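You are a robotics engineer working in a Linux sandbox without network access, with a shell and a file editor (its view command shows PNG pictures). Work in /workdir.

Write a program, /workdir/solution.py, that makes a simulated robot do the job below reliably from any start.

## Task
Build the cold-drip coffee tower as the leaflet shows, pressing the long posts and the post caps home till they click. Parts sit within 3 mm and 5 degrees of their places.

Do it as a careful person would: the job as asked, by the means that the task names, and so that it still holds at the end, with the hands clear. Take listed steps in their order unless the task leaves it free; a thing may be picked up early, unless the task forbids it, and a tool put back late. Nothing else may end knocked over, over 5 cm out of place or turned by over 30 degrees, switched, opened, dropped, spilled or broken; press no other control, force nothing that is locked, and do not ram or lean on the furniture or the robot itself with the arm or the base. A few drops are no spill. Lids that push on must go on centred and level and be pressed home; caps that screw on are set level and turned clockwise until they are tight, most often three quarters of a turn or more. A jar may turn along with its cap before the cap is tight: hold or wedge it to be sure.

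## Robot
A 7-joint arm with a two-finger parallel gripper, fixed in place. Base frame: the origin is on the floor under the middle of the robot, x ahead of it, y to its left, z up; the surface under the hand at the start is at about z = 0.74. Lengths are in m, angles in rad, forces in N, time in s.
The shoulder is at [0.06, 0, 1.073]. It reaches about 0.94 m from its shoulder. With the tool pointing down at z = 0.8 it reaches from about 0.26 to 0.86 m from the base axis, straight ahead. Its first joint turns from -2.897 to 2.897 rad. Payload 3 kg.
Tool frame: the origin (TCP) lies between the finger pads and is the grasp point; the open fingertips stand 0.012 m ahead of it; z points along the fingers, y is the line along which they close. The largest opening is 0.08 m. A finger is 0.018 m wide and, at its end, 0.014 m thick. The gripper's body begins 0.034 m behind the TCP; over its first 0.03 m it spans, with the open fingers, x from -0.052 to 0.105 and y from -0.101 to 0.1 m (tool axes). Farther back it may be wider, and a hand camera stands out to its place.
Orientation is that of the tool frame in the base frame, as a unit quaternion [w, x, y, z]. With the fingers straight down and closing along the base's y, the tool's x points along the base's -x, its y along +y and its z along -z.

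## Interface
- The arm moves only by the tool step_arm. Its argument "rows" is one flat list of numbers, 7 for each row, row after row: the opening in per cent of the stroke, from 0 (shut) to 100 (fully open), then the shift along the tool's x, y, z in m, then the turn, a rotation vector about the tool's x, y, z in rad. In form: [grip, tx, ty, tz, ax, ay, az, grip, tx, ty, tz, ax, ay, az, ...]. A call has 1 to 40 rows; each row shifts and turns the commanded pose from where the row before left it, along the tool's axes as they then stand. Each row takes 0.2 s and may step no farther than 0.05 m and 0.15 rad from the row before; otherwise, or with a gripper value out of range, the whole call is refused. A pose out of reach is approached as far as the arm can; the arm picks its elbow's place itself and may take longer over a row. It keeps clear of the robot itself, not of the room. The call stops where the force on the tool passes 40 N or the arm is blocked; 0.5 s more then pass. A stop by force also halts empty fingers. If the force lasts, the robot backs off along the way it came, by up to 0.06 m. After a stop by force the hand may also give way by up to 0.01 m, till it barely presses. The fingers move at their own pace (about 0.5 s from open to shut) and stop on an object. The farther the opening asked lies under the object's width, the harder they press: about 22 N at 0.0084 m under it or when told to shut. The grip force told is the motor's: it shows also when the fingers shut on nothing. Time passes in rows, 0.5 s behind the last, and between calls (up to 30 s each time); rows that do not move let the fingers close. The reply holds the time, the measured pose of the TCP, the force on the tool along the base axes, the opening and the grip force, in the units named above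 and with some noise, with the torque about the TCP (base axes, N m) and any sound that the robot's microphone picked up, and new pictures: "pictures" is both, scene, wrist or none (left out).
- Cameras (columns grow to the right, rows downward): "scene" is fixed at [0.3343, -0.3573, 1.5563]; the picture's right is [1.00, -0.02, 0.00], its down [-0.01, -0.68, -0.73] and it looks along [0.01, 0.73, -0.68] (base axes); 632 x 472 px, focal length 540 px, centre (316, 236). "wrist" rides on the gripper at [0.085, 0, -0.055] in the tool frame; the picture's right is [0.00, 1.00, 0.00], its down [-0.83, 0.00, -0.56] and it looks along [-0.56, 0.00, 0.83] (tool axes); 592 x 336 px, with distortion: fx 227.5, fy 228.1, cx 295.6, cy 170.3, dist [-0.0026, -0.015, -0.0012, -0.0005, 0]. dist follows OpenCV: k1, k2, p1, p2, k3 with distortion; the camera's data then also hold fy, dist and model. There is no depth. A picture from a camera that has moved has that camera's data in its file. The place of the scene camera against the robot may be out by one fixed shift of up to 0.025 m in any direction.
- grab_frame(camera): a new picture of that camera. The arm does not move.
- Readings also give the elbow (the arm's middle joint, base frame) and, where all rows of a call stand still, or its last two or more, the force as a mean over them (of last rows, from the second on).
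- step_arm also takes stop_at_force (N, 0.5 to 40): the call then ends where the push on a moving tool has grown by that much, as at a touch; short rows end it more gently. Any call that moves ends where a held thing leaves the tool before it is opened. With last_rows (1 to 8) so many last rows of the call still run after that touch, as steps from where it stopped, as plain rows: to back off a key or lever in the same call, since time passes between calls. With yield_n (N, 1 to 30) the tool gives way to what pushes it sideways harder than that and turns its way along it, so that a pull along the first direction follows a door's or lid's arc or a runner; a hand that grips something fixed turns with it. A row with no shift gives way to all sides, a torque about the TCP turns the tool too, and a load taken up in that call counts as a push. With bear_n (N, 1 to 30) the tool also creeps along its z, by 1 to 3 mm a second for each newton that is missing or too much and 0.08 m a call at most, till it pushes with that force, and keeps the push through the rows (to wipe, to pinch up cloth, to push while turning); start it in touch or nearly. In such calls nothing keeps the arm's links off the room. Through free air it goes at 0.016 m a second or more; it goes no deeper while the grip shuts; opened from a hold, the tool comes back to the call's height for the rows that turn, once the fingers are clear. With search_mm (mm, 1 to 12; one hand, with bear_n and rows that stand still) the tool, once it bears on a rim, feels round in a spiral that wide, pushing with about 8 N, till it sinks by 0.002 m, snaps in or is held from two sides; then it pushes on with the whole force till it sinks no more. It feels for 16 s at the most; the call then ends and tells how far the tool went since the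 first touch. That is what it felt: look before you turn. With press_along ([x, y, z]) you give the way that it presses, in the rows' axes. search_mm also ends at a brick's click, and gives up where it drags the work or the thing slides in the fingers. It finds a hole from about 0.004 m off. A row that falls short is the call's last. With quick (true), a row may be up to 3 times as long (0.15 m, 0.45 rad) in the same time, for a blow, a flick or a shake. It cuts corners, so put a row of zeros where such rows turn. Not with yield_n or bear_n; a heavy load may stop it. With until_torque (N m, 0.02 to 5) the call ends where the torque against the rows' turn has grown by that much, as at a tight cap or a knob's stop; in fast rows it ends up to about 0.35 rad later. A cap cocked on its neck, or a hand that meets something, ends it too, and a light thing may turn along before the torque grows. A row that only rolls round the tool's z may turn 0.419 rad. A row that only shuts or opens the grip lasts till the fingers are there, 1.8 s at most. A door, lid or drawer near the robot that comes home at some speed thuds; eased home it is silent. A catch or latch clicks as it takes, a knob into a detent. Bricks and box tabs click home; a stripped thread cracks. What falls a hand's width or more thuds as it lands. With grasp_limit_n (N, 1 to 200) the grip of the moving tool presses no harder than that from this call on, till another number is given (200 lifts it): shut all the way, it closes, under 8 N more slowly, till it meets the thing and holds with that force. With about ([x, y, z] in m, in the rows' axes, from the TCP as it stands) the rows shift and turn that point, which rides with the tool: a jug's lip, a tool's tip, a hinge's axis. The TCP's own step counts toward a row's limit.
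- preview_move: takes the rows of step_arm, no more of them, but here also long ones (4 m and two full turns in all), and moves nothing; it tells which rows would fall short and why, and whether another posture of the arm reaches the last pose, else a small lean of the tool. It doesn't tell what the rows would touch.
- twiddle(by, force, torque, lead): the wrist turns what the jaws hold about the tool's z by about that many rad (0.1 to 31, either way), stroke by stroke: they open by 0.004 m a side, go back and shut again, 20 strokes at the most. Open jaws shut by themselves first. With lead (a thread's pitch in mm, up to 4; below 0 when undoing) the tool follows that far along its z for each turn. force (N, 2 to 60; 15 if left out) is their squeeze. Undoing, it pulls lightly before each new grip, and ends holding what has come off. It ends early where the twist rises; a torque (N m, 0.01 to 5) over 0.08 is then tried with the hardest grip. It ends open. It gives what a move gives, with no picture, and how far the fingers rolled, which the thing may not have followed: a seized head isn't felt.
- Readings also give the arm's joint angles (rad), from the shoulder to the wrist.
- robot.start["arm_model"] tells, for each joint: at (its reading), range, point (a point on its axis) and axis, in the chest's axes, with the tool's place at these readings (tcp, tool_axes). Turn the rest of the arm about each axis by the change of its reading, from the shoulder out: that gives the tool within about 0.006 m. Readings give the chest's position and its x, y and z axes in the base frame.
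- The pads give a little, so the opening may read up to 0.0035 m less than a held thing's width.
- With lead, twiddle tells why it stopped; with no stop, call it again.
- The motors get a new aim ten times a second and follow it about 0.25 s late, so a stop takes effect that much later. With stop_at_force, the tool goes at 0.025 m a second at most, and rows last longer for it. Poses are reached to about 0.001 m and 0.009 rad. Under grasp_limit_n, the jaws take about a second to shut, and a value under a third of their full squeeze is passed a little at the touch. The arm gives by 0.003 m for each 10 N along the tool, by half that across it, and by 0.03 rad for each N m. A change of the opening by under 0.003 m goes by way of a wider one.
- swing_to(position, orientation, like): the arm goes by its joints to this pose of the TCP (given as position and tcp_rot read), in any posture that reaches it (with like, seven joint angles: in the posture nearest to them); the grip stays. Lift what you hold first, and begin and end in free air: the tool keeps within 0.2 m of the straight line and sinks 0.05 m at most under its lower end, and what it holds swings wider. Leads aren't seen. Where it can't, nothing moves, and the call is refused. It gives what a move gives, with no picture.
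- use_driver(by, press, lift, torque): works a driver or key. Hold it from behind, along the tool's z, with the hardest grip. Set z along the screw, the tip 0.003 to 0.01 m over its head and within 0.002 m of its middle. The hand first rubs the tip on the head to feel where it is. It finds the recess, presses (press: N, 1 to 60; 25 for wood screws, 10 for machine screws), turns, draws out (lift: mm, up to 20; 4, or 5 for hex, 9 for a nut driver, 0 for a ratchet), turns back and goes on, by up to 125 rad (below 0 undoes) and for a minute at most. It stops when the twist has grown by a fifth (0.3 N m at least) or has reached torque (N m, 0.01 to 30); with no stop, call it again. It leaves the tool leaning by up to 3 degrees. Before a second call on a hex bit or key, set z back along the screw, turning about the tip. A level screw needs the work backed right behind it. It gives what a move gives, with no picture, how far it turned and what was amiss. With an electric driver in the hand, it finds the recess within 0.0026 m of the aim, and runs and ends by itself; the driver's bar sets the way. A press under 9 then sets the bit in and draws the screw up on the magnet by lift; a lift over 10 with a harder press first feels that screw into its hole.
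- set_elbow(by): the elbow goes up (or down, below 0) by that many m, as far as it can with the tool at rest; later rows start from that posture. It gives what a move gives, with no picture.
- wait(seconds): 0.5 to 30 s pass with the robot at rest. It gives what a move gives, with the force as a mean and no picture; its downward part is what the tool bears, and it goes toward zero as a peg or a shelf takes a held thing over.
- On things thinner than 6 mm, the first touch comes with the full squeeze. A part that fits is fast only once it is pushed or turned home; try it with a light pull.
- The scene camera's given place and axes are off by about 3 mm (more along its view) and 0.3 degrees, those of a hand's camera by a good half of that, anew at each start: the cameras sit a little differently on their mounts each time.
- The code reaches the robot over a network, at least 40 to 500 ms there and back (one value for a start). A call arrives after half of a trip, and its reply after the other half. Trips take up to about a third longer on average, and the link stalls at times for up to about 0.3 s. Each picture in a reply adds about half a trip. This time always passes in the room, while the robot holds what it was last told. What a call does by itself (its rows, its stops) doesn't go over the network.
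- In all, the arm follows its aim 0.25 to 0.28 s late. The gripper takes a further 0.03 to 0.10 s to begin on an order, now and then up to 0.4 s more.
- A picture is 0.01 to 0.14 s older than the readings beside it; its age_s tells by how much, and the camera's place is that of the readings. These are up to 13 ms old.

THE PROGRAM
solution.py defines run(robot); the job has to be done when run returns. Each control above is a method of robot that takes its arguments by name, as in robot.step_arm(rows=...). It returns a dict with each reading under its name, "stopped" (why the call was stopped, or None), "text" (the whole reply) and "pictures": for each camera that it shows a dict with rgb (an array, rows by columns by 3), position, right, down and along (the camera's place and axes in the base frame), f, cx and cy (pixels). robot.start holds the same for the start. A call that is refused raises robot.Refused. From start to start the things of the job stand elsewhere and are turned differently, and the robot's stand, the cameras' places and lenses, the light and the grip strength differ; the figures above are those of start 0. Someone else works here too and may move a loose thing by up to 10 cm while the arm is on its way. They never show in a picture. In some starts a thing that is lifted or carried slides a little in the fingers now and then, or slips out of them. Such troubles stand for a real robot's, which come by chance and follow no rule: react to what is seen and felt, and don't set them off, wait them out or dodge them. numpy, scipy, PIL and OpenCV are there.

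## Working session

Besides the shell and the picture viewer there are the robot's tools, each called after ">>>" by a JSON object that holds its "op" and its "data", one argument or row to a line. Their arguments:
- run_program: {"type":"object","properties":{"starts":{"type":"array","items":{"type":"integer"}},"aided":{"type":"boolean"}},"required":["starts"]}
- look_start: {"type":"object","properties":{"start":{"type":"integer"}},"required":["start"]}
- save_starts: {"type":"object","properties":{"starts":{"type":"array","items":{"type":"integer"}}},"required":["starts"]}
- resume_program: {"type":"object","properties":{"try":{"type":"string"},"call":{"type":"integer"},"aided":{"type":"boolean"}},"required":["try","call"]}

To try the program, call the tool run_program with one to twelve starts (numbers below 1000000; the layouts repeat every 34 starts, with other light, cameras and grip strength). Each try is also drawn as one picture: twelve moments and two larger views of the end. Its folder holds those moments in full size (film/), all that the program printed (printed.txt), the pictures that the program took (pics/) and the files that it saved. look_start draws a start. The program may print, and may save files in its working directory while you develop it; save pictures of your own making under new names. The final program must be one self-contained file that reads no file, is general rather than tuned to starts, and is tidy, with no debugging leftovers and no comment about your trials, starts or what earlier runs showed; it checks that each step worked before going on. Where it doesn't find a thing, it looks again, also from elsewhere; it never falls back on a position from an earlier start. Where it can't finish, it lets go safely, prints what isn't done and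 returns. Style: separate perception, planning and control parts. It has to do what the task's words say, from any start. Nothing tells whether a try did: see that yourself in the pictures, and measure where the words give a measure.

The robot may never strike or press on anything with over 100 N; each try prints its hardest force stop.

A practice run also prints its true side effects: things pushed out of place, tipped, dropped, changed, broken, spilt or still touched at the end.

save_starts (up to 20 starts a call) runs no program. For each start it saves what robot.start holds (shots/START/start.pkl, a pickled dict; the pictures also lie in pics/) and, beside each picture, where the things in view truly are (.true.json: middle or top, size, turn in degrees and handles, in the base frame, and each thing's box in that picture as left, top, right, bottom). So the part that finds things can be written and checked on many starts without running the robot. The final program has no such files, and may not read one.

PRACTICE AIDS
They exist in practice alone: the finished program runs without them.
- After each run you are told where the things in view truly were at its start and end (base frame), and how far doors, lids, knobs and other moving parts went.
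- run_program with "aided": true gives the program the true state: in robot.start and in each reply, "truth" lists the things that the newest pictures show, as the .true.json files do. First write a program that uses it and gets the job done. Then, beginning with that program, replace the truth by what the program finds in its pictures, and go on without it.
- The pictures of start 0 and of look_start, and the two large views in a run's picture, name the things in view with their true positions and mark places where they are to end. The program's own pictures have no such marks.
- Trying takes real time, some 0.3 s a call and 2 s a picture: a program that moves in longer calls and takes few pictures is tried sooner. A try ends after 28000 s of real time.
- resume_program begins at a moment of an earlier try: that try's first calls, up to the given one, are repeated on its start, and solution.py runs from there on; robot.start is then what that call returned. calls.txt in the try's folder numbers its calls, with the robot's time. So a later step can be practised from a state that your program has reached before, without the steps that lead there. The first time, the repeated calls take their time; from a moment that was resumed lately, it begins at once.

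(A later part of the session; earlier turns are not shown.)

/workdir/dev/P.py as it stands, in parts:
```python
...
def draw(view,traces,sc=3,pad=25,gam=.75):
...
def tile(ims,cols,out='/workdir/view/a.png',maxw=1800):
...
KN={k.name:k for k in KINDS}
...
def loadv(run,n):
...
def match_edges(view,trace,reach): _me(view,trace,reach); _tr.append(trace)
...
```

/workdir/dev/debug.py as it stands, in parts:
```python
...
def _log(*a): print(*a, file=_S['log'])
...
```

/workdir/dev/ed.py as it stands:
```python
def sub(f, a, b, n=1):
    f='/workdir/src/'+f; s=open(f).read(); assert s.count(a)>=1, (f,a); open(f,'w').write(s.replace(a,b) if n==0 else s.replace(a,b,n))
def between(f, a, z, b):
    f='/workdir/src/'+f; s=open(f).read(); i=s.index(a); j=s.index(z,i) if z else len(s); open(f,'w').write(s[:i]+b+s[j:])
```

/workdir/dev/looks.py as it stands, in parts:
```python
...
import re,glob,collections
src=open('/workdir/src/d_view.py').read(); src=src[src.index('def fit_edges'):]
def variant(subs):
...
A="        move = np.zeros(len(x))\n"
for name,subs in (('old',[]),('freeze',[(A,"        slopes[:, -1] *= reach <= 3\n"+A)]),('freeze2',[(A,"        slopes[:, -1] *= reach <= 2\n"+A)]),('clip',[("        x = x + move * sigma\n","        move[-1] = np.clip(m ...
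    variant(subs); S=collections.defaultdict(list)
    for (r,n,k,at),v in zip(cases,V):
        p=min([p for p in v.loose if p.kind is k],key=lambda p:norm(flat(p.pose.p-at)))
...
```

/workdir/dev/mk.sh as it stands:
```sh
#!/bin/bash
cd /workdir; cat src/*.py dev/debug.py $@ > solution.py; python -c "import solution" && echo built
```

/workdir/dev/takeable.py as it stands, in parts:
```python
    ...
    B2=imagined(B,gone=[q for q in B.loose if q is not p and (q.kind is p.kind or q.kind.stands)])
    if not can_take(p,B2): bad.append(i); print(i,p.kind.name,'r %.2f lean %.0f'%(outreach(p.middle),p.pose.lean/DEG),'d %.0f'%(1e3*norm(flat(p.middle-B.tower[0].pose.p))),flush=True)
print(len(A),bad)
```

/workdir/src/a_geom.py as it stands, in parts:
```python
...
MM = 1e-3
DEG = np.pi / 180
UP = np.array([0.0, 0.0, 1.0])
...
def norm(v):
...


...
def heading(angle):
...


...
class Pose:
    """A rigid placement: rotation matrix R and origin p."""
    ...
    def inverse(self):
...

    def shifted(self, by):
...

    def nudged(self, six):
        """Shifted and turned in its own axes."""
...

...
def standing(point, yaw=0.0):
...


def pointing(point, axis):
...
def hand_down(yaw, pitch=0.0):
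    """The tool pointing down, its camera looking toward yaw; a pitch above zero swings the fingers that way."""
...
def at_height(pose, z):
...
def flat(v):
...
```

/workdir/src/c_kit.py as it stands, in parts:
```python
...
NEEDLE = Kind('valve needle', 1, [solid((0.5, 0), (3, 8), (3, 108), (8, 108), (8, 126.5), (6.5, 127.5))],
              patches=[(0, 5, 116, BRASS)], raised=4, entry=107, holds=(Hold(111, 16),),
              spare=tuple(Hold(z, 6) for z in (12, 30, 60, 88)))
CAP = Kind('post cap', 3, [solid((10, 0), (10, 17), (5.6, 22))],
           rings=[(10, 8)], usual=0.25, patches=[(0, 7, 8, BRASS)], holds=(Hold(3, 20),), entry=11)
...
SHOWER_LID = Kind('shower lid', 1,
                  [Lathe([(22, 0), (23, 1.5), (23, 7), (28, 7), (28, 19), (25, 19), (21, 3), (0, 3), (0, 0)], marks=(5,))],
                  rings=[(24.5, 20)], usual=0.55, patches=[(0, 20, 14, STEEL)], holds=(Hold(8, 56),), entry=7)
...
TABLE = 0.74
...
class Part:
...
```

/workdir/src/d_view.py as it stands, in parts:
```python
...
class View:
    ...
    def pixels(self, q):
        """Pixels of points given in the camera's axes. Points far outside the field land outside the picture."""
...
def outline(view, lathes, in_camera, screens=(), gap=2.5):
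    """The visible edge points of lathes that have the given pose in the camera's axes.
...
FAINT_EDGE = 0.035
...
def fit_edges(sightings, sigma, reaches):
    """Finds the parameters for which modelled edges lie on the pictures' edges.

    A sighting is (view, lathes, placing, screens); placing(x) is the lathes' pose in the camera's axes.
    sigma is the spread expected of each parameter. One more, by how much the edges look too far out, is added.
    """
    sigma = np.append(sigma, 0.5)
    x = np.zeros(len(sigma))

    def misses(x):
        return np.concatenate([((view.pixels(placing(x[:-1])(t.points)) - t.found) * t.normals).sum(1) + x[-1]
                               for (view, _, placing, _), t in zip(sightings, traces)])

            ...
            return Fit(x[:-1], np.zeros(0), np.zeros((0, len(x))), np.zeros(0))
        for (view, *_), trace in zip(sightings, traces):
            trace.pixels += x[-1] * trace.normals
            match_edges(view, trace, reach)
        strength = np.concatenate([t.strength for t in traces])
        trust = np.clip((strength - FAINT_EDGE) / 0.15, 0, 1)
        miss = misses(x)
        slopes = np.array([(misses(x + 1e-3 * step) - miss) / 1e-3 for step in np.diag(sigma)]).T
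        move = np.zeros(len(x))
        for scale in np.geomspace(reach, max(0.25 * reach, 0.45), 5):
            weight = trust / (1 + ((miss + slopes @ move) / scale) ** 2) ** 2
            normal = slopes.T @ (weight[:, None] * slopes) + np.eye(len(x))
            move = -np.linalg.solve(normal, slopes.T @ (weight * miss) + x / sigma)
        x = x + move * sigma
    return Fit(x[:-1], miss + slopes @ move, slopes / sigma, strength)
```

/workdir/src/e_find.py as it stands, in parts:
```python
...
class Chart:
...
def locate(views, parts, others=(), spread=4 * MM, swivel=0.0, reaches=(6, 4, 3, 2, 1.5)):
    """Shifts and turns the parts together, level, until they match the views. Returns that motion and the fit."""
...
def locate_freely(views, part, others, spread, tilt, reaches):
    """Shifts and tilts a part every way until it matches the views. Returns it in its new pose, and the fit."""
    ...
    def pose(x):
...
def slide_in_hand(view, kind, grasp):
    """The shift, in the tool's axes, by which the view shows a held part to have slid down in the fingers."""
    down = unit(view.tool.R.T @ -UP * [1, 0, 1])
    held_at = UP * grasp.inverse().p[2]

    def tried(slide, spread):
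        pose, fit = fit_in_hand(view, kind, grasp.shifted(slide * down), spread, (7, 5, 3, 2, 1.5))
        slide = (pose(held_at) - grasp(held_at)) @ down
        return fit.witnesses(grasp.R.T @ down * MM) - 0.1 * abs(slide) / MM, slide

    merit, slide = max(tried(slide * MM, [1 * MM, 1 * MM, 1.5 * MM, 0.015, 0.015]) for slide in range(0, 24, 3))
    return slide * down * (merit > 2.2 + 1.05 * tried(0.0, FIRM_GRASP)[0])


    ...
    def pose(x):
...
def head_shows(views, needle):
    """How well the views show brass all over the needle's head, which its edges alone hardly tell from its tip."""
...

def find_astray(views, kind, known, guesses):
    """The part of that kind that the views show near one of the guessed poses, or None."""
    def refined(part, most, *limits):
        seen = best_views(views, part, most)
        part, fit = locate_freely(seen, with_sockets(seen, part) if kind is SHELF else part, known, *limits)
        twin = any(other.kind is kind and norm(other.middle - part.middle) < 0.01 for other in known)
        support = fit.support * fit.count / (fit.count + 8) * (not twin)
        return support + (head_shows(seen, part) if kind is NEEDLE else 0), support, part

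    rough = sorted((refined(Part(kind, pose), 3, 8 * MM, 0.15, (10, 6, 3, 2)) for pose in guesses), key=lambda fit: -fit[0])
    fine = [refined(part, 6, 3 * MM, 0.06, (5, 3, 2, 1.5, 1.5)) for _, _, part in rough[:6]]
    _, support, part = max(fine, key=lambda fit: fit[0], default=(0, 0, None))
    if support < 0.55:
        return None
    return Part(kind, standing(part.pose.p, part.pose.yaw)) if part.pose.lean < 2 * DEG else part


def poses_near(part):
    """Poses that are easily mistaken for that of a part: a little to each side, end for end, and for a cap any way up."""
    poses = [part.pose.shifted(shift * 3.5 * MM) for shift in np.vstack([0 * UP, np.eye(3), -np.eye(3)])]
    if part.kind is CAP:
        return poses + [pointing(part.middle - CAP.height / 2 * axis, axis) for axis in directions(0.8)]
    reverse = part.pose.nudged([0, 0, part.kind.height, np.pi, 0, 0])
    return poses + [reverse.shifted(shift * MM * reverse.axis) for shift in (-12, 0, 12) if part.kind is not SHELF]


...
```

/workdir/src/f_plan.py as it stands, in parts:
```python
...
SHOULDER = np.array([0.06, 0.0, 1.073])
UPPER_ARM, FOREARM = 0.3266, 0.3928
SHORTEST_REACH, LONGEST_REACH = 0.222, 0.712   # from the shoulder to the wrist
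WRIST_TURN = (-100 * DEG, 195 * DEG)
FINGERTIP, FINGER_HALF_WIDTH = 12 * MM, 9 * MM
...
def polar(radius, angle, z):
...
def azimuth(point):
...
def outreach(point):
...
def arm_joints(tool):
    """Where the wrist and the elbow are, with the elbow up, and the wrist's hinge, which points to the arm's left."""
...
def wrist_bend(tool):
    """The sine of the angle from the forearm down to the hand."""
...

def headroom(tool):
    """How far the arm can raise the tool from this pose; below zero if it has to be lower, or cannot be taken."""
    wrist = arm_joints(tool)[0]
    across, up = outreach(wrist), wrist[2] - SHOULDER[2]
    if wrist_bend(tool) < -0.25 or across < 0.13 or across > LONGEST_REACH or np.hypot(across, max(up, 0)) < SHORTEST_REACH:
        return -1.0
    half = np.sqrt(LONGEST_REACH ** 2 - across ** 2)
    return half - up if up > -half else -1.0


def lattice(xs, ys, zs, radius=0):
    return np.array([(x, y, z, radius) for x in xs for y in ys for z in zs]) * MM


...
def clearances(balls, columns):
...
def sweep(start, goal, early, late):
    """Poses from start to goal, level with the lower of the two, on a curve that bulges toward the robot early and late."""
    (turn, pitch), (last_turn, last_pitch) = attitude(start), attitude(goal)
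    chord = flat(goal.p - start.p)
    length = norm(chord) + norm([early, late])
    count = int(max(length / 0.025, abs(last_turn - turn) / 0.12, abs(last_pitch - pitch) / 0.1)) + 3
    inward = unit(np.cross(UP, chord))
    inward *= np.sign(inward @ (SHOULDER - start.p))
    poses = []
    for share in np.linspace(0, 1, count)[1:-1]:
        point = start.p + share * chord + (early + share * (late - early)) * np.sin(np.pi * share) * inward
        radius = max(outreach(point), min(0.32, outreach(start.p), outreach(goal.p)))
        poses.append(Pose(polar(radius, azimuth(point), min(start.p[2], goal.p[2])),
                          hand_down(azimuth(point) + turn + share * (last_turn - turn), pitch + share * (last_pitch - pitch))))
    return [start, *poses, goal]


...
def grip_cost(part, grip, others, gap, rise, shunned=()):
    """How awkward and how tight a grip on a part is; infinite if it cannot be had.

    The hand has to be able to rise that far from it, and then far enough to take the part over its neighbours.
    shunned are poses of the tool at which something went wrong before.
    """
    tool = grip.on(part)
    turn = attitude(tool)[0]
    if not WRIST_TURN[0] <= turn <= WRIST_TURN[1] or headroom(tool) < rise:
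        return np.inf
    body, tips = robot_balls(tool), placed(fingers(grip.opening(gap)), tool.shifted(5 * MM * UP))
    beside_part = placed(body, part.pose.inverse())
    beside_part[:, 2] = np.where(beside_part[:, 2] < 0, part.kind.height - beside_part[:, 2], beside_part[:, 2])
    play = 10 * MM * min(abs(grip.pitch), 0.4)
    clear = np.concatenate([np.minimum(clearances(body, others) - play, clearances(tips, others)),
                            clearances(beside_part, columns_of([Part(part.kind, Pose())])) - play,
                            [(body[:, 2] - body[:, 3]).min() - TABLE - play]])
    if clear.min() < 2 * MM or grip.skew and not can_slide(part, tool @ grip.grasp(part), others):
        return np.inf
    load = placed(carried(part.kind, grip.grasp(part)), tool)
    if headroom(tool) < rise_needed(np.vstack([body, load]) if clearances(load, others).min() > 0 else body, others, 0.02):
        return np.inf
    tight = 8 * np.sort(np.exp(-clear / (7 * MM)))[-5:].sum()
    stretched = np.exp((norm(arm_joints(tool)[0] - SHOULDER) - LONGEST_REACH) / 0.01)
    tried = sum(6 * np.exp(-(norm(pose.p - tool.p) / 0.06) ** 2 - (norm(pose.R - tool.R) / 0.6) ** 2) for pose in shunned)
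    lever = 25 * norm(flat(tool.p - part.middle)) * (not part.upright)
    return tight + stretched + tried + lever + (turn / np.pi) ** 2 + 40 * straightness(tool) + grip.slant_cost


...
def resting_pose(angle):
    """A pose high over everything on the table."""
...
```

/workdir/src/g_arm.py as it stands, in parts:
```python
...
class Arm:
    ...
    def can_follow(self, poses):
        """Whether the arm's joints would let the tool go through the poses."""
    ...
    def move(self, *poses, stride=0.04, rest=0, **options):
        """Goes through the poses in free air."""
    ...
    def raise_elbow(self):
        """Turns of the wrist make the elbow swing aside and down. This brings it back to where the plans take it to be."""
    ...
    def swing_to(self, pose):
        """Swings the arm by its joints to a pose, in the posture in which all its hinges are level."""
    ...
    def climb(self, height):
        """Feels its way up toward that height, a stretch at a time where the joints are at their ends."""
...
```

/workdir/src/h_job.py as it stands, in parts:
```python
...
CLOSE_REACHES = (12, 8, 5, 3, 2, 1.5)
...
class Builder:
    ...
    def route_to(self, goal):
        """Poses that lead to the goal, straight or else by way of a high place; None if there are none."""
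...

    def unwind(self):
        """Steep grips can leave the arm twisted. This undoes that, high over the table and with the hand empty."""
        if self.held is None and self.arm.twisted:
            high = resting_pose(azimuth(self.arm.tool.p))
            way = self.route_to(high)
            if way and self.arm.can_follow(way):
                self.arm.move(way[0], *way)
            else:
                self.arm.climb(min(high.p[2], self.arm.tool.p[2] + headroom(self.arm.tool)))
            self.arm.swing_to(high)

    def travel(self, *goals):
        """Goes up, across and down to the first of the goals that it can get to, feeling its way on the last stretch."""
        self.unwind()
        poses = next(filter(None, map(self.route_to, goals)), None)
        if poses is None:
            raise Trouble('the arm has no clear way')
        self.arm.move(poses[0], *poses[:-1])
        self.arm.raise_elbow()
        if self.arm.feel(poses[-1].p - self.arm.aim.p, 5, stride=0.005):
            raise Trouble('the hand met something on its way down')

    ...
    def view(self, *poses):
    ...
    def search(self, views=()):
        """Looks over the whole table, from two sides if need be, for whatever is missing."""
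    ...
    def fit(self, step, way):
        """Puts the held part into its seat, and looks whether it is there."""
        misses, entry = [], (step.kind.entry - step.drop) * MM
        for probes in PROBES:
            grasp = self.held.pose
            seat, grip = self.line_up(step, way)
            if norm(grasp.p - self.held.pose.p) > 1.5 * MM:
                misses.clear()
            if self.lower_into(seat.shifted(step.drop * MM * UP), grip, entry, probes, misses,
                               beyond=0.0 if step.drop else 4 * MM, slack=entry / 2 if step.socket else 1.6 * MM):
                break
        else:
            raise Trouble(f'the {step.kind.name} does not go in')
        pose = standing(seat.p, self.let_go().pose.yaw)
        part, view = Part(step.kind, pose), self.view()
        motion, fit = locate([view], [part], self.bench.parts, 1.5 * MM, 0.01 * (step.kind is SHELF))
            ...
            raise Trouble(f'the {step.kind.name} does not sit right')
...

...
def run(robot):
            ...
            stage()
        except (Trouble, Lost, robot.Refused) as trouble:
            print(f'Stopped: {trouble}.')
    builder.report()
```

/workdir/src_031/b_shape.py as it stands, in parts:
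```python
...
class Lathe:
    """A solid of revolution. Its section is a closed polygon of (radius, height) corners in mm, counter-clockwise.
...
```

View /workdir/view/a.png

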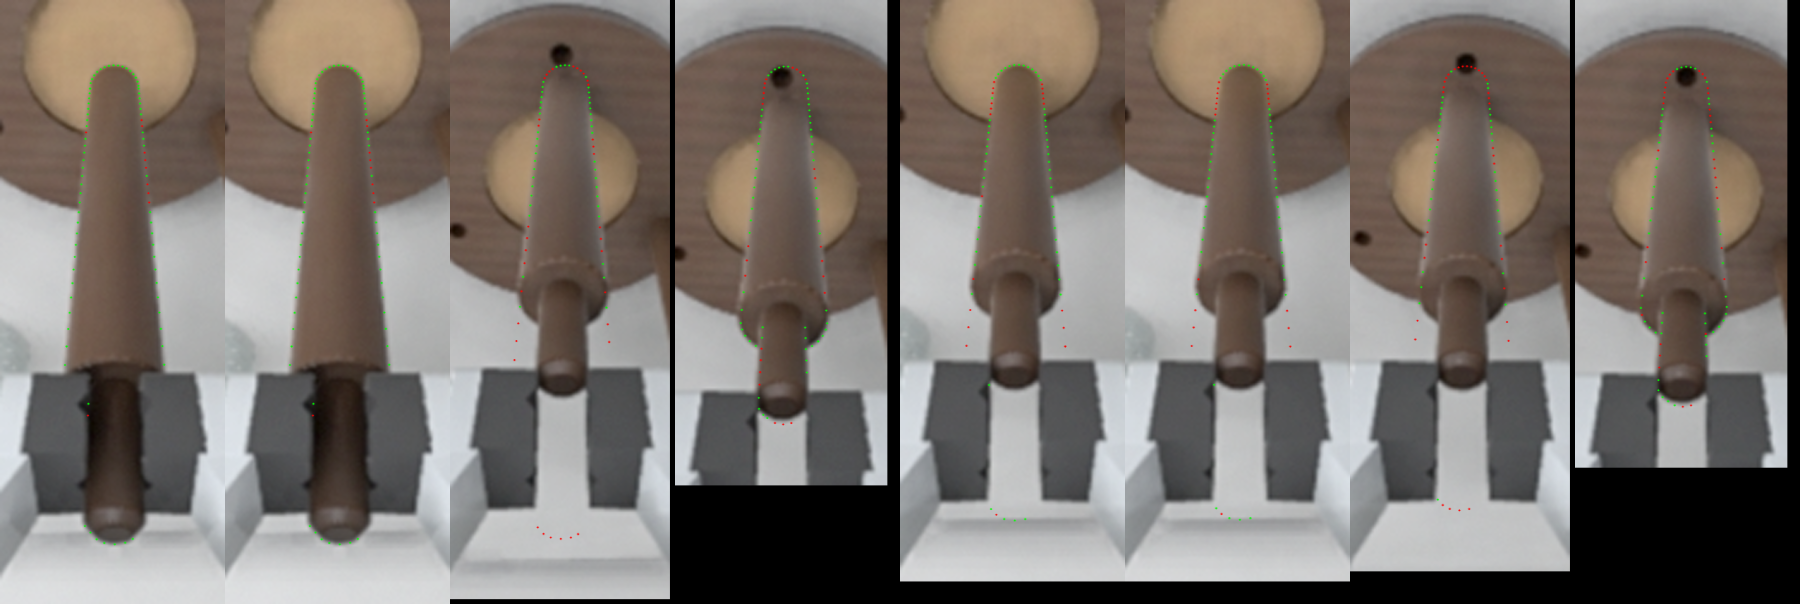

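```bash
cd /workdir; cp -r src src_034; cd dev; python - <<'E'
from ed import *
sub('d_view.py',"        move = np.zeros(len(x))\n","        slopes[:, -1] *= reach <= 3\n        move = np.zeros(len(x))\n")
sub('d_view.py',"sigma is the spread expected of each parameter. One more, by how much the edges look too far out, is added.","sigma is the spread expected of each parameter. Near the end one more is fitted: how far out the edges look.")
sub('e_find.py',"for slide in range(0, 24, 3))","for slide in range(0, 30, 3))")
sub('h_job.py',"slack=entry / 2 if step.socket","slack=entry / 4 if step.socket")
sub('f_plan.py',"SHORTEST_REACH, LONGEST_REACH = 0.222, 0.712","SHORTEST_REACH, LONGEST_REACH = 0.213, 0.712")
between('f_plan.py',"def headroom(tool):","def lattice",'''def elbow_room(tool):
    """How much nearer to the shoulder the wrist could come, at this pose and all the way up from it."""
    wrist = arm_joints(tool)[0]
    return np.hypot(outreach(wrist), max(wrist[2] - SHOULDER[2], 0)) - SHORTEST_REACH


def headroom(tool):
    """How far the arm can raise the tool from this pose; below zero if it has to be lower, or cannot be taken."""
    wrist = arm_joints(tool)[0]
    across, up = outreach(wrist), wrist[2] - SHOULDER[2]
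    if wrist_bend(tool) < -0.25 or not 0.13 < across < LONGEST_REACH or elbow_room(tool) < 0:
        return -1.0
    half = np.sqrt(LONGEST_REACH ** 2 - across ** 2)
    return half - up if up > -half else -1.0


''')
sub('f_plan.py',"""        poses.append(Pose(polar(radius, azimuth(point), min(start.p[2], goal.p[2])),
                          hand_down(azimuth(point) + turn + share * (last_turn - turn), pitch + share * (last_pitch - pitch))))
""","""        pose = Pose(polar(radius, azimuth(point), min(start.p[2], goal.p[2])),
                    hand_down(azimuth(point) + turn + share * (last_turn - turn), pitch + share * (last_pitch - pitch)))
        poses.append(pose.shifted(max(ELBOW_ROOM - elbow_room(pose), 0) * heading(azimuth(point))))
""")
sub('f_plan.py',"WRIST_TURN = (","ELBOW_ROOM = 0.01\nWRIST_TURN = (")
sub('f_plan.py',"or headroom(tool) < rise:\n        return np.inf\n    body","or headroom(tool) < rise or elbow_room(tool) < ELBOW_ROOM:\n        return np.inf\n    body")
between('h_job.py',"    def unwind(self):","    def travel",'''    def unwind(self):
        """Steep grips can leave the arm twisted or cramped. This undoes that, high over the table and with the hand empty."""
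        room = headroom(self.arm.tool)
        if self.held is None and (self.arm.twisted or room < -0.02):
            high = resting_pose(azimuth(self.arm.tool.p))
            way = self.route_to(high)
            if way and self.arm.can_follow(way):
                self.arm.move(way[0], *way)
            else:
                self.arm.climb(min(high.p[2], self.arm.tool.p[2] + abs(room)))
            self.arm.swing_to(high)

''')
sub('h_job.py',"""                self.arm.raise_elbow()
        return views
""","""                self.arm.raise_elbow()
        return views or [self.view()]
""")
sub('h_job.py',"except (Trouble, Lost, robot.Refused) as trouble:\n            print(f'Stopped: {trouble}.')","except Exception as failure:\n            print(f'Stopped: {failure}.')")
E
cat >> debug.py <<'E'
def _traced(name):
    f = getattr(Builder, name)
    def g(b):
        try: return f(b)
        except (Trouble, Lost): raise
        except Exception: _log(_tb.format_exc()); raise
    setattr(Builder, name, g)
for _name in ('build', 'free_hand', 'withdraw'): _traced(_name)
E
cat astray.py; cd ..; grep -n "shower lid" runs/034_start93/log.txt | cut -c1-200; nproc
```

```text
exec(open('/workdir/dev/P.py').read())
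import time,re
def one(run,ns,kind=None,half=.25):
    V=[loadv(run,n) for n in ns]; v=V[-1]
    B=Bench(); B.tower,B.loose=v.tower,v.loose
    out=[]
    for k in ([KN[kind]] if kind else B.missing()):
        mid=np.mean([x.tool.p for x in V],0); t=time.time()
        G=stray_guesses(V,k,B.parts,mid,half,max(p.middle[2] for p in B.tower)+.12); t1=time.time()
        p=find_astray(V,k,B.parts,G); t2=time.time()
        if p:
            q,f=locate_freely(V,p,B.parts,1e-5,1e-5,(1.5,))
            r=np.argmin([norm(g.p-p.pose.p)+norm(g(UP*k.height)-p.pose(UP*k.height)) for g in G])
            print(run,ns,k.name,'mid',(p.middle-[0,0,TABLE])*1e3,'lean %.0f to %.0f sup %.2f n %d; guess %d of %d, %.1f+%.1f s'%(p.pose.lean/DEG,np.arctan2(*p.pose.axis[1::-1])/DEG,f.support,f.count,r,len(G),t1-t,t2-t1))
            out+=[cv2.resize(im,None,fx=300/max(im.shape),fy=300/max(im.shape)) for im in [draw(x,[tr],3,15) for x,tr in zip(V,f.traces) if len(tr.pixels)>3]][:3]
        else: print(run,ns,k.name,'NONE',len(G),'%.1f+%.1f s'%(t1-t,t2-t1))
    return out
if __name__=='__main__':
    ims=[]
    for a in sys.argv[1:]:
        run,ns=a.split(':'); ims+=one(run,[int(n) for n in ns.split(',')])
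    if ims: tile(ims,6)
192:TAKE shower lid call 311 t 843 at [121.  501.6   0. ] lean 0 pitch 0->0 turn -3->-50 hold 8 skew 0 cost 2.3 goal [481.2 396.1 236. ] lean 0
193:    v81 locate shower lid [-1.2 -1.4  0. ] sup 0.44 n 250
194:  TROUBLE ('the shower lid is not where it was',) call 315
196:  CHECK views [82, 83, 84] at [122.2 503.2  43.4] missing ['shower lid']
198:  ASTRAY shower lid views [85, 86, 87, 83, 82] -> shower lid [120.6 499.6  -3. ] lean 5 to 90
199:TAKE shower lid call 327 t 910 at [118.6 501.2   0. ] lean 0 pitch 0->0 turn 57->-50 hold 8 skew 0 cost 2.5 goal [481.2 396.1 236. ] lean 0
200:    v88 locate shower lid [-2.3  1.6 -0. ] sup 0.36 n 245
201:  TROUBLE ('the shower lid is not where it was',) call 330
203:  CHECK views [89, 90, 91] at [120.7 503.6  44.2] missing ['shower lid']
205:  ASTRAY shower lid views [92, 93, 94, 89, 90] -> shower lid [122.3 504.5  26.2] lean 165 to -115
207:TAKE shower lid call 343 t 974 at [122.3 504.5  26.2] lean 165 pitch 21->-54 turn -18->107 hold 8 skew 0 cost 33.5 goal [209.5 515.   28. ] lean 90
208:    v95 locate shower lid [ -1.    2.2 -10.6] sup 0.24 n 185
209:  TROUBLE ('the shower lid is not where it was',) call 346
211:  CHECK views [96, 97, 98] at [124.4 506.5  58.1] missing ['shower lid']
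214:  ASTRAY shower lid views [99, 100, 101, 97, 96] -> shower lid [120.6 499.8  -2.8] lean 5 to 159
215:TAKE shower lid call 359 t 1044 at [119.6 502.    0. ] lean 0 pitch 0->0 turn -73->-50 hold 8 skew 0 cost 2.5 goal [481.2 396.1 236. ] lean 0
216:    v102 locate shower lid [ 0.8 -1.4  0. ] sup 0.85 n 250
227:    v105 locate shower lid [-0.7 -0.7 -0. ] sup 0.85 n 202
2
```

```bash
cd /workdir; cat > dev/sh.py <<'E'
exec(open('/workdir/dev/P.py').read())
run='034_start93'; ims=[]
V=[loadv(run,n) for n in (81,85,86,87,92,93,94,102)]
p=Part(SHOWER_LID,standing([.1205,.501,TABLE]))
m,f=locate(V,[p]); print(f.x*1e3,f.support); p.pose=m@p.pose
for v,t in zip(V,f.traces):
    im=draw(v,[t],sc=6,pad=8); t.pixels=t.pixels[[t.pixels[:,0].argmin(),t.pixels[:,0].argmax(),t.pixels[:,1].argmin(),t.pixels[:,1].argmax()]]; t.found=None
    ims+=[cv2.resize(i,None,fx=400/max(i.shape),fy=400/max(i.shape)) for i in (im,draw(v,[t],sc=6,pad=8))]
tile(ims,4)
for ns in ((85,86,87,83,82),(92,93,94,89,90),(99,100,101,97,96)):
    W=[loadv(run,n) for n in ns]; q=find_astray(W,SHOWER_LID,[],poses_near(p)); print(q.pose.p,q.pose.lean/DEG)
    for pose in (p.pose,p.pose.nudged([0,0,SHOWER_LID.height,np.pi,0,0])):
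        q,f=locate_freely(W,Part(SHOWER_LID,pose),[],3*MM,.06,(5,3,2,1.5,1.5)); print('   ',q.pose.p*1e3,q.pose.lean/DEG,f.support)
E
OMP_NUM_THREADS=1 python dev/sh.py
```

```text
[-0.38 -0.85  0.  ] 0.7475961538461539
[0.12 0.5  0.74] 4.788586333707627
    [120.44 499.8  737.02] 4.590267510303198 0.7148014440433214
    [123.08 502.11 762.46] 173.25866690484372 0.6365638766519823
[0.12 0.5  0.74] 5.072242104409764
    [120.21 499.99 736.99] 4.3812758213158265 0.6918918918918919
    [123.18 502.02 762.89] 173.1708322789721 0.6754385964912281
[0.12 0.5  0.74] 5.055284266318922
    [119.85 499.21 737.65] 4.48160725955652 0.6618705035971223
    [122.77 500.84 762.54] 175.62831925371086 0.5572687224669604
```

View /workdir/view/a.png

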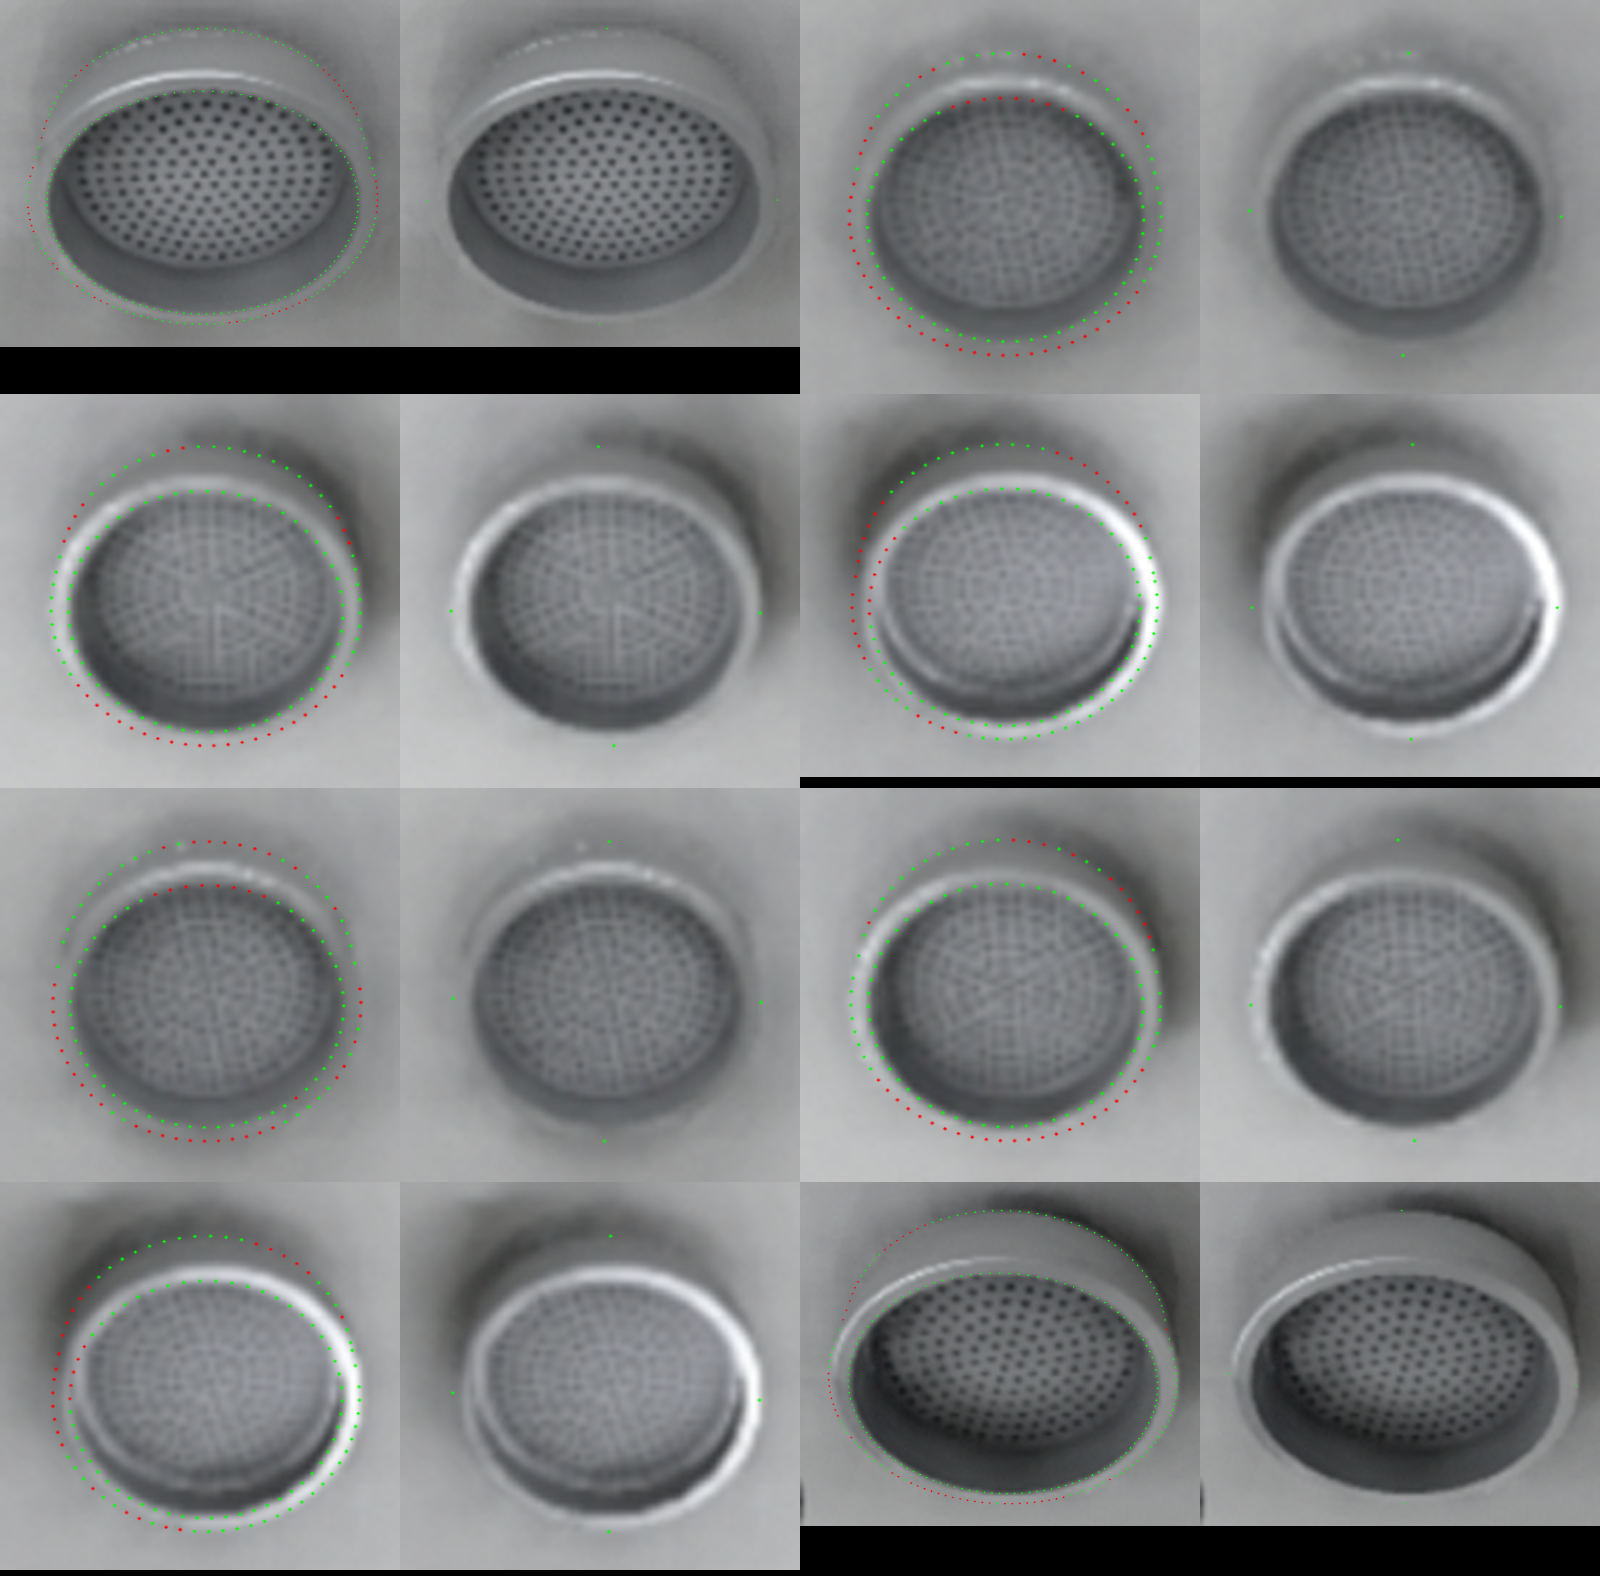

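```bash
cd /workdir; cat > dev/sh2.py <<'E'
exec(open('/workdir/dev/P.py').read())
import re,glob
cases=[]
for f in sorted(glob.glob('runs/03[34]*/log.txt')):
    L=open(f).read().splitlines()
    for i,l in enumerate(L[:-1]):
        m=re.match(r'TAKE shower lid call.* at \[([^\]]*)\] lean 0 ',l); n=re.search(r'v(\d+) locate shower',' '.join(L[i+1:i+3]))
        if m and n: cases.append(loadv(f.split('/')[1],int(n.group(1))))
P=[]
for v in cases:
    p=[p for p in v.loose if p.kind is SHOWER_LID][0]; m,f=locate([v],[p],[],4*MM,0,CLOSE_REACHES); P.append(Part(p.kind,m@p.pose))
V=[loadv('034_start93',n) for n in (85,86,87,92,93,94)]
p=Part(SHOWER_LID,standing([.1201,.50015,TABLE]))
old=SHOWER_LID.lathes
def mk(r,z): return [Lathe([(22, 0), (23, 1.5), (23, 7), (28, 7), (28, 19), (25, 19), (r, z), (0, z), (0, 0)], marks=(5,6))]
for z in (1,2,3,4,5,6,7,8):
    row=[]
    for r in (19,20,20.5,21,21.5,22,22.5):
        ok=[]
        for v,q in [*zip(cases,P),*((v,p) for v in V)]:
            t=outline(v,mk(r,z),v.camera.inverse()@q.pose); k=np.abs(t.points[:,2]-z*MM)<1e-5; k&=np.hypot(*t.points[:,:2].T)<(r+.1)*MM
            match_edges(v,t,2); ok.append(np.mean((np.linalg.norm(t.found-t.pixels,axis=1)[k]<1)&(t.strength[k]>FAINT_EDGE)) if k.any() else 0)
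        row.append('%.2f/%.2f'%(np.mean(ok[:-6]),np.mean(ok[-6:])))
    print(z,*row)
E
OMP_NUM_THREADS=1 python dev/sh2.py
```

```text
1 0.62/0.46 0.63/0.41 0.60/0.46 0.58/0.45 0.61/0.43 0.64/0.52 0.67/0.62
2 0.65/0.42 0.60/0.45 0.60/0.45 0.67/0.45 0.68/0.58 0.63/0.64 0.60/0.66
3 0.60/0.39 0.69/0.45 0.69/0.45 0.69/0.55 0.60/0.63 0.54/0.68 0.55/0.67
4 0.69/0.38 0.67/0.47 0.62/0.57 0.55/0.65 0.57/0.68 0.62/0.67 0.65/0.66
5 0.67/0.40 0.57/0.57 0.59/0.65 0.67/0.69 0.67/0.69 0.64/0.65 0.53/0.53
6 0.57/0.41 0.70/0.62 0.71/0.70 0.68/0.69 0.53/0.65 0.38/0.53 0.48/0.39
7 0.75/0.45 0.65/0.67 0.54/0.69 0.44/0.63 0.48/0.51 0.66/0.41 0.68/0.29
8 0.73/0.45 0.36/0.66 0.60/0.63 0.84/0.53 0.66/0.39 0.59/0.31 0.43/0.34
```

```bash
cd /workdir; cat > dev/up.py <<'E'
exec(open('/workdir/dev/P.py').read())
import re,glob
for f in sorted(glob.glob('runs/03*/log.txt')+glob.glob('runs/02[789]*/log.txt')):
    for l in open(f):
        m=re.match(r'  ASTRAY (.*?) views \[([^\]]*)\] -> .*? \[([^\]]*)\] lean (\d+) to (-?\d+)',l)
        if m and KN[m.group(1)].stands and 'post' not in m.group(1).replace('post cap',''):
            k=KN[m.group(1)]; ns=[int(x) for x in m.group(2).split(',')]
            if len(ns)>6 or ns==sorted(ns) and f>'runs/033': continue
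            V=[loadv(f.split('/')[1],n) for n in ns]; lean,to=float(m.group(4))*DEG,float(m.group(5))*DEG
            p=Part(k,pointing(np.array(m.group(3).split(),float)*MM+TABLE*UP,np.sin(lean)*heading(to)+np.cos(lean)*UP))
            known=[o for o in V[0].tower+V[0].loose if norm(o.middle-p.middle)>.012]
            up=standing(flat(p.middle)+TABLE*UP)
            R=[locate_freely(V,Part(k,q),known,3*MM,.06,(6,5,3,2,1.5,1.5)) for q in [p.pose,up,up.nudged([0,0,k.height,np.pi,0,0])]]
            print(f.split('/')[1],k.name,m.group(4),'|',' | '.join('%.2f lean %.0f'%(r[1].support,r[0].pose.lean/DEG) for r in R))
E
OMP_NUM_THREADS=1 python dev/up.py
```

```text
032_start77 post cap 89 | 0.98 lean 89 | 0.59 lean 0 | 0.65 lean 179
032_start77 post cap 90 | 0.96 lean 91 | 0.66 lean 1 | 0.69 lean 178
033_start83 glass carafe 90 | 0.78 lean 90 | 0.33 lean 3 | 0.36 lean 177
033_start83 glass carafe 90 | 0.86 lean 90 | 0.28 lean 4 | 0.27 lean 179
034_start92 funnel lid 0 | 0.99 lean 1 | 0.99 lean 1 | 0.79 lean 179
034_start93 round shelf 0 | 0.79 lean 0 | 0.79 lean 0 | 0.92 lean 180
034_start93 shower lid 5 | 0.72 lean 6 | 0.73 lean 5 | 0.65 lean 173
034_start93 shower lid 165 | 0.62 lean 156 | 0.69 lean 5 | 0.68 lean 173
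034_start93 shower lid 5 | 0.76 lean 5 | 0.67 lean 5 | 0.65 lean 173
034_start94 funnel lid 0 | 0.98 lean 1 | 0.98 lean 1 | 0.72 lean 179
034_start97 shower lid 4 | 0.70 lean 4 | 0.70 lean 5 | 0.65 lean 173
```

```bash
cd /workdir/dev; python - <<'E'
from ed import *
sub('e_find.py',"return support + (head_shows(seen, part) if kind is NEEDLE else 0), support, part","return support + (head_shows(seen, part) if kind is NEEDLE else 0.06 * part.upright), support, part")
between('e_find.py',"    if support < 0.55:\n        return None\n    return Part(kind, standing(part.pose.p","def poses_near",'''    return levelled(part) if support > 0.55 else None


''')
sub('e_find.py',"def find_astray(",'''def levelled(part):
    """The part set exactly upright, and on the table, where it is as good as so."""
    if part.pose.lean > max(2 * DEG, 3 * MM / max(part.kind.radius, part.kind.height)):
        return part
    pose = standing(part.pose.p, part.pose.yaw)
    return Part(part.kind, at_height(pose, TABLE) if part.kind.stands and pose.p[2] < TABLE + 3 * MM else pose)


def find_astray(''')
E
cd ..; dev/mk.sh; (OMP_NUM_THREADS=1 python dev/plan.py $(seq 0 16) > /tmp/p1.txt 2>&1 &  OMP_NUM_THREADS=1 python dev/plan.py $(seq 17 33) > /tmp/p2.txt 2>&1; wait); cat /tmp/p1.txt /tmp/p2.txt | cut -c1-200
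```

```text
built
0 r0.56  | 47 47 47 | 13s
1 r0.59  | 47 47 47 | 11s
2 r0.67  | 47 47 172 | 14s
3 r0.64  | 47 47 47 | 13s
4 r0.48  | 47 47 47 | 11s
5 r0.66 STAND glca:20/4 | 47 47 47 | 15s
6 r0.53  | 47 47 47 | 10s
7 r0.53 flli:-34/12 | 47 47 47 | 13s
8 r0.66 STAND poca:0/1 | 47 47 47 | 19s
9 r0.63  | 47 47 47 | 10s
10 r0.77 vane:27/8 | 47 47 47 | 12s
11 r0.56 poca:-27/15 | 47 172 47 | 15s
12 r0.49 STAND poca:20/11 | 47 47 47 | 27s
13 r0.61  | 47 47 47 | 12s
14 r0.60  | 47 47 47 | 14s
15 r0.46 STAND fuli:0/1, poca:-34/30 | 47 172 47 | 22s
16 r0.73  | 47 47 47 | 15s
17 r0.62  | 47 47 47 | 14s
18 r0.53  | 47 47 47 | 11s
19 r0.49 STAND fuli:-20/5 | 47 47 47 | 17s
20 r0.69  | 47 47 47 | 11s
21 r0.70  | 47 47 47 | 10s
22 r0.54  | 47 47 47 | 11s
23 r0.54  | 47 47 47 | 12s
24 r0.50 STAND fuli:-10/2 | 47 47 47 | 19s
25 r0.58 STAND fuli:10/2, poca:-34/26 | 47 47 47 | 15s
26 r0.58  | 47 47 47 | 10s
27 r0.58  | 47 47 47 | 14s
28 r0.47  | 47 47 47 | 15s
29 r0.47 STAND poca:0/1 | 47 47 47 | 30s
30 r0.47 STAND fuli:0/4 | 47 47 47 | 21s
Traceback (most recent call last):
  File "/workdir/dev/plan.py", line 55, in <module>
    B=bench_of(s); print(s,'r%.2f'%outreach(B.tower[0].pose.p),Dry(B).go(),flush=True)
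                                                               ~~~~~~~~~^^
  File "/workdir/dev/plan.py", line 50, in go
    if len(s.bench.tower)<stop: s.advance(steps_left(s.bench.tower)[0])
                                ~~~~~~~~~^^^^^^^^^^^^^^^^^^^^^^^^^^^^^^
  File "all", line 2214, in advance
  File "all", line 2208, in prepare
  File "all", line 1483, in stranded
  File "all", line 1469, in ways_to_fit
  File "all", line 1452, in transfers
  File "all", line 1407, in grip_cost
ValueError: zero-size array to reduction operation minimum which has no identity
```

```bash
cd /workdir/dev; python - <<'E'
from ed import *
sub('f_plan.py',"if clearances(load, others).min() > 0 else","if all(clearances(load, others) > 0) else")
E
cd ..; dev/mk.sh; OMP_NUM_THREADS=1 python dev/plan.py 31 32 33; grep -n "\.min()\|\.max()\|argmax\|argmin\|min(\[\|vstack" src/e_find.py src/f_plan.py src/h_job.py | cut -c1-170
```

```text
built
31 r0.58 grcy:34/12 | 47 47 47 | 12s
32 r0.63  | 47 47 47 | 11s
33 r0.60  | 47 47 47 | 12s
src/e_find.py:79:        rows, columns = 8 * np.array(np.nonzero((regions == np.bincount(regions[regions > 0]).argmax())[::8, ::8]))
src/e_find.py:97:            guesses.append((score.max(), standing(self.point(*np.unravel_index(score.argmax(), score.shape)), yaw)))
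src/e_find.py:120:    return Part(part.kind, part.pose @ standing((0, 0, 0), angles[np.argmax(total.reshape(3, -1).sum(0))]))
src/e_find.py:283:    points = np.vstack([standing_points(*pair) for pair in pairs])
src/e_find.py:302:            if points[:, 2].min() > 0.01:
src/e_find.py:351:        body = np.vstack([body, np.linspace(-0.9, 0.9, 12)[:, None] * half_axis])
src/e_find.py:360:        gap = centres[:, 2] + turned(kind.hull(8) - half_axis)[:, 2].min() - TABLE
src/e_find.py:363:            best = scores.argmax()
src/e_find.py:376:    tints = np.vstack([np.zeros((1, 3)), *(sample(view.tint, view.project(head)) for view in views)])
src/e_find.py:405:    poses = [part.pose.shifted(shift * 3.5 * MM) for shift in np.vstack([0 * UP, np.eye(3), -np.eye(3)])]
src/f_plan.py:81:HAND = np.vstack([lattice((-20, 0, 20), np.linspace(-101, 101, 19), (-34,)),
src/f_plan.py:92:    return np.vstack([lattice((-9, 9), side * (opening / MM / 2 + np.array(thickness)), (z,))
src/f_plan.py:99:    points = np.vstack([rim, rim[::2] + kind.height * UP, np.linspace(0, kind.height, 6)[:, None] * UP])
src/f_plan.py:111:    return np.vstack([placed(HAND, tool), np.c_[limb, LIMB[:, 2]]])
src/f_plan.py:122:            rings = [*corners, *((corners[:, 0].max(), z) for z in np.arange(0.02, part.kind.height - 0.02, 0.012))]
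src/f_plan.py:124:    return np.vstack(columns)
src/f_plan.py:132:    return np.vstack(columns)
src/f_plan.py:192:                options.append((heights.max() + heights.mean() + 0.5 * norm(bulge), poses, heights))
src/f_plan.py:193:                if not low or heights.max() < max(needed[0], needed[-1]) + 0.03:
src/f_plan.py:285:    if np.linalg.norm(spine, axis=1).min() > SHELF.radius + part.kind.radius + 2 * MM:
src/f_plan.py:288:                 if np.linalg.norm(spine + length * outward, axis=1).min() > SHELF.radius + part.kind.radius + 0.012), 0 * UP)
src/f_plan.py:307:                            [(body[:, 2] - body[:, 3]).min() - TABLE - play]])
src/f_plan.py:308:    if clear.min() < 2 * MM or grip.skew and not can_slide(part, tool @ grip.grasp(part), others):
src/f_plan.py:311:    if headroom(tool) < rise_needed(np.vstack([body, load]) if all(clearances(load, others) > 0) else body, others, 0.02):
src/f_plan.py:363:            i, j = np.unravel_index(np.argmin(costs), costs.shape)
src/f_plan.py:408:    ease = np.min([np.hypot(*(spots - other.middle).T[:2]) for other in shy], 0).clip(0, 0.28)
src/f_plan.py:462:    return (headroom(tool) > 0 and clearances(placed(fingers(0), tool), lower).min() > 1 * MM
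src/f_plan.py:463:            and min(clearances(body, lower).min(), clearances(high, whole).min()) > 6 * MM)
src/f_plan.py:505:    tool = grips[np.argmin(costs)].on(part)
src/f_plan.py:528:    return grid.reshape(-1, 2)[np.argmax(ndimage.gaussian_filter(chance, 1.5))]
src/h_job.py:28:        return balls if self.held is None else np.vstack([balls, carried(self.held.kind, self.held.pose)])
src/h_job.py:32:        balls = np.vstack([robot_balls(pose), placed(self.load(), pose)])
src/h_job.py:203:        over = (columns_of([part])[:, 2].max() + LOOK_HEIGHT + way.take.depth - tool.p[2]) * UP
src/h_job.py:269:        rise = columns_of([part])[:, 2].max() + 0.025 - arm.aim.p[2]
```

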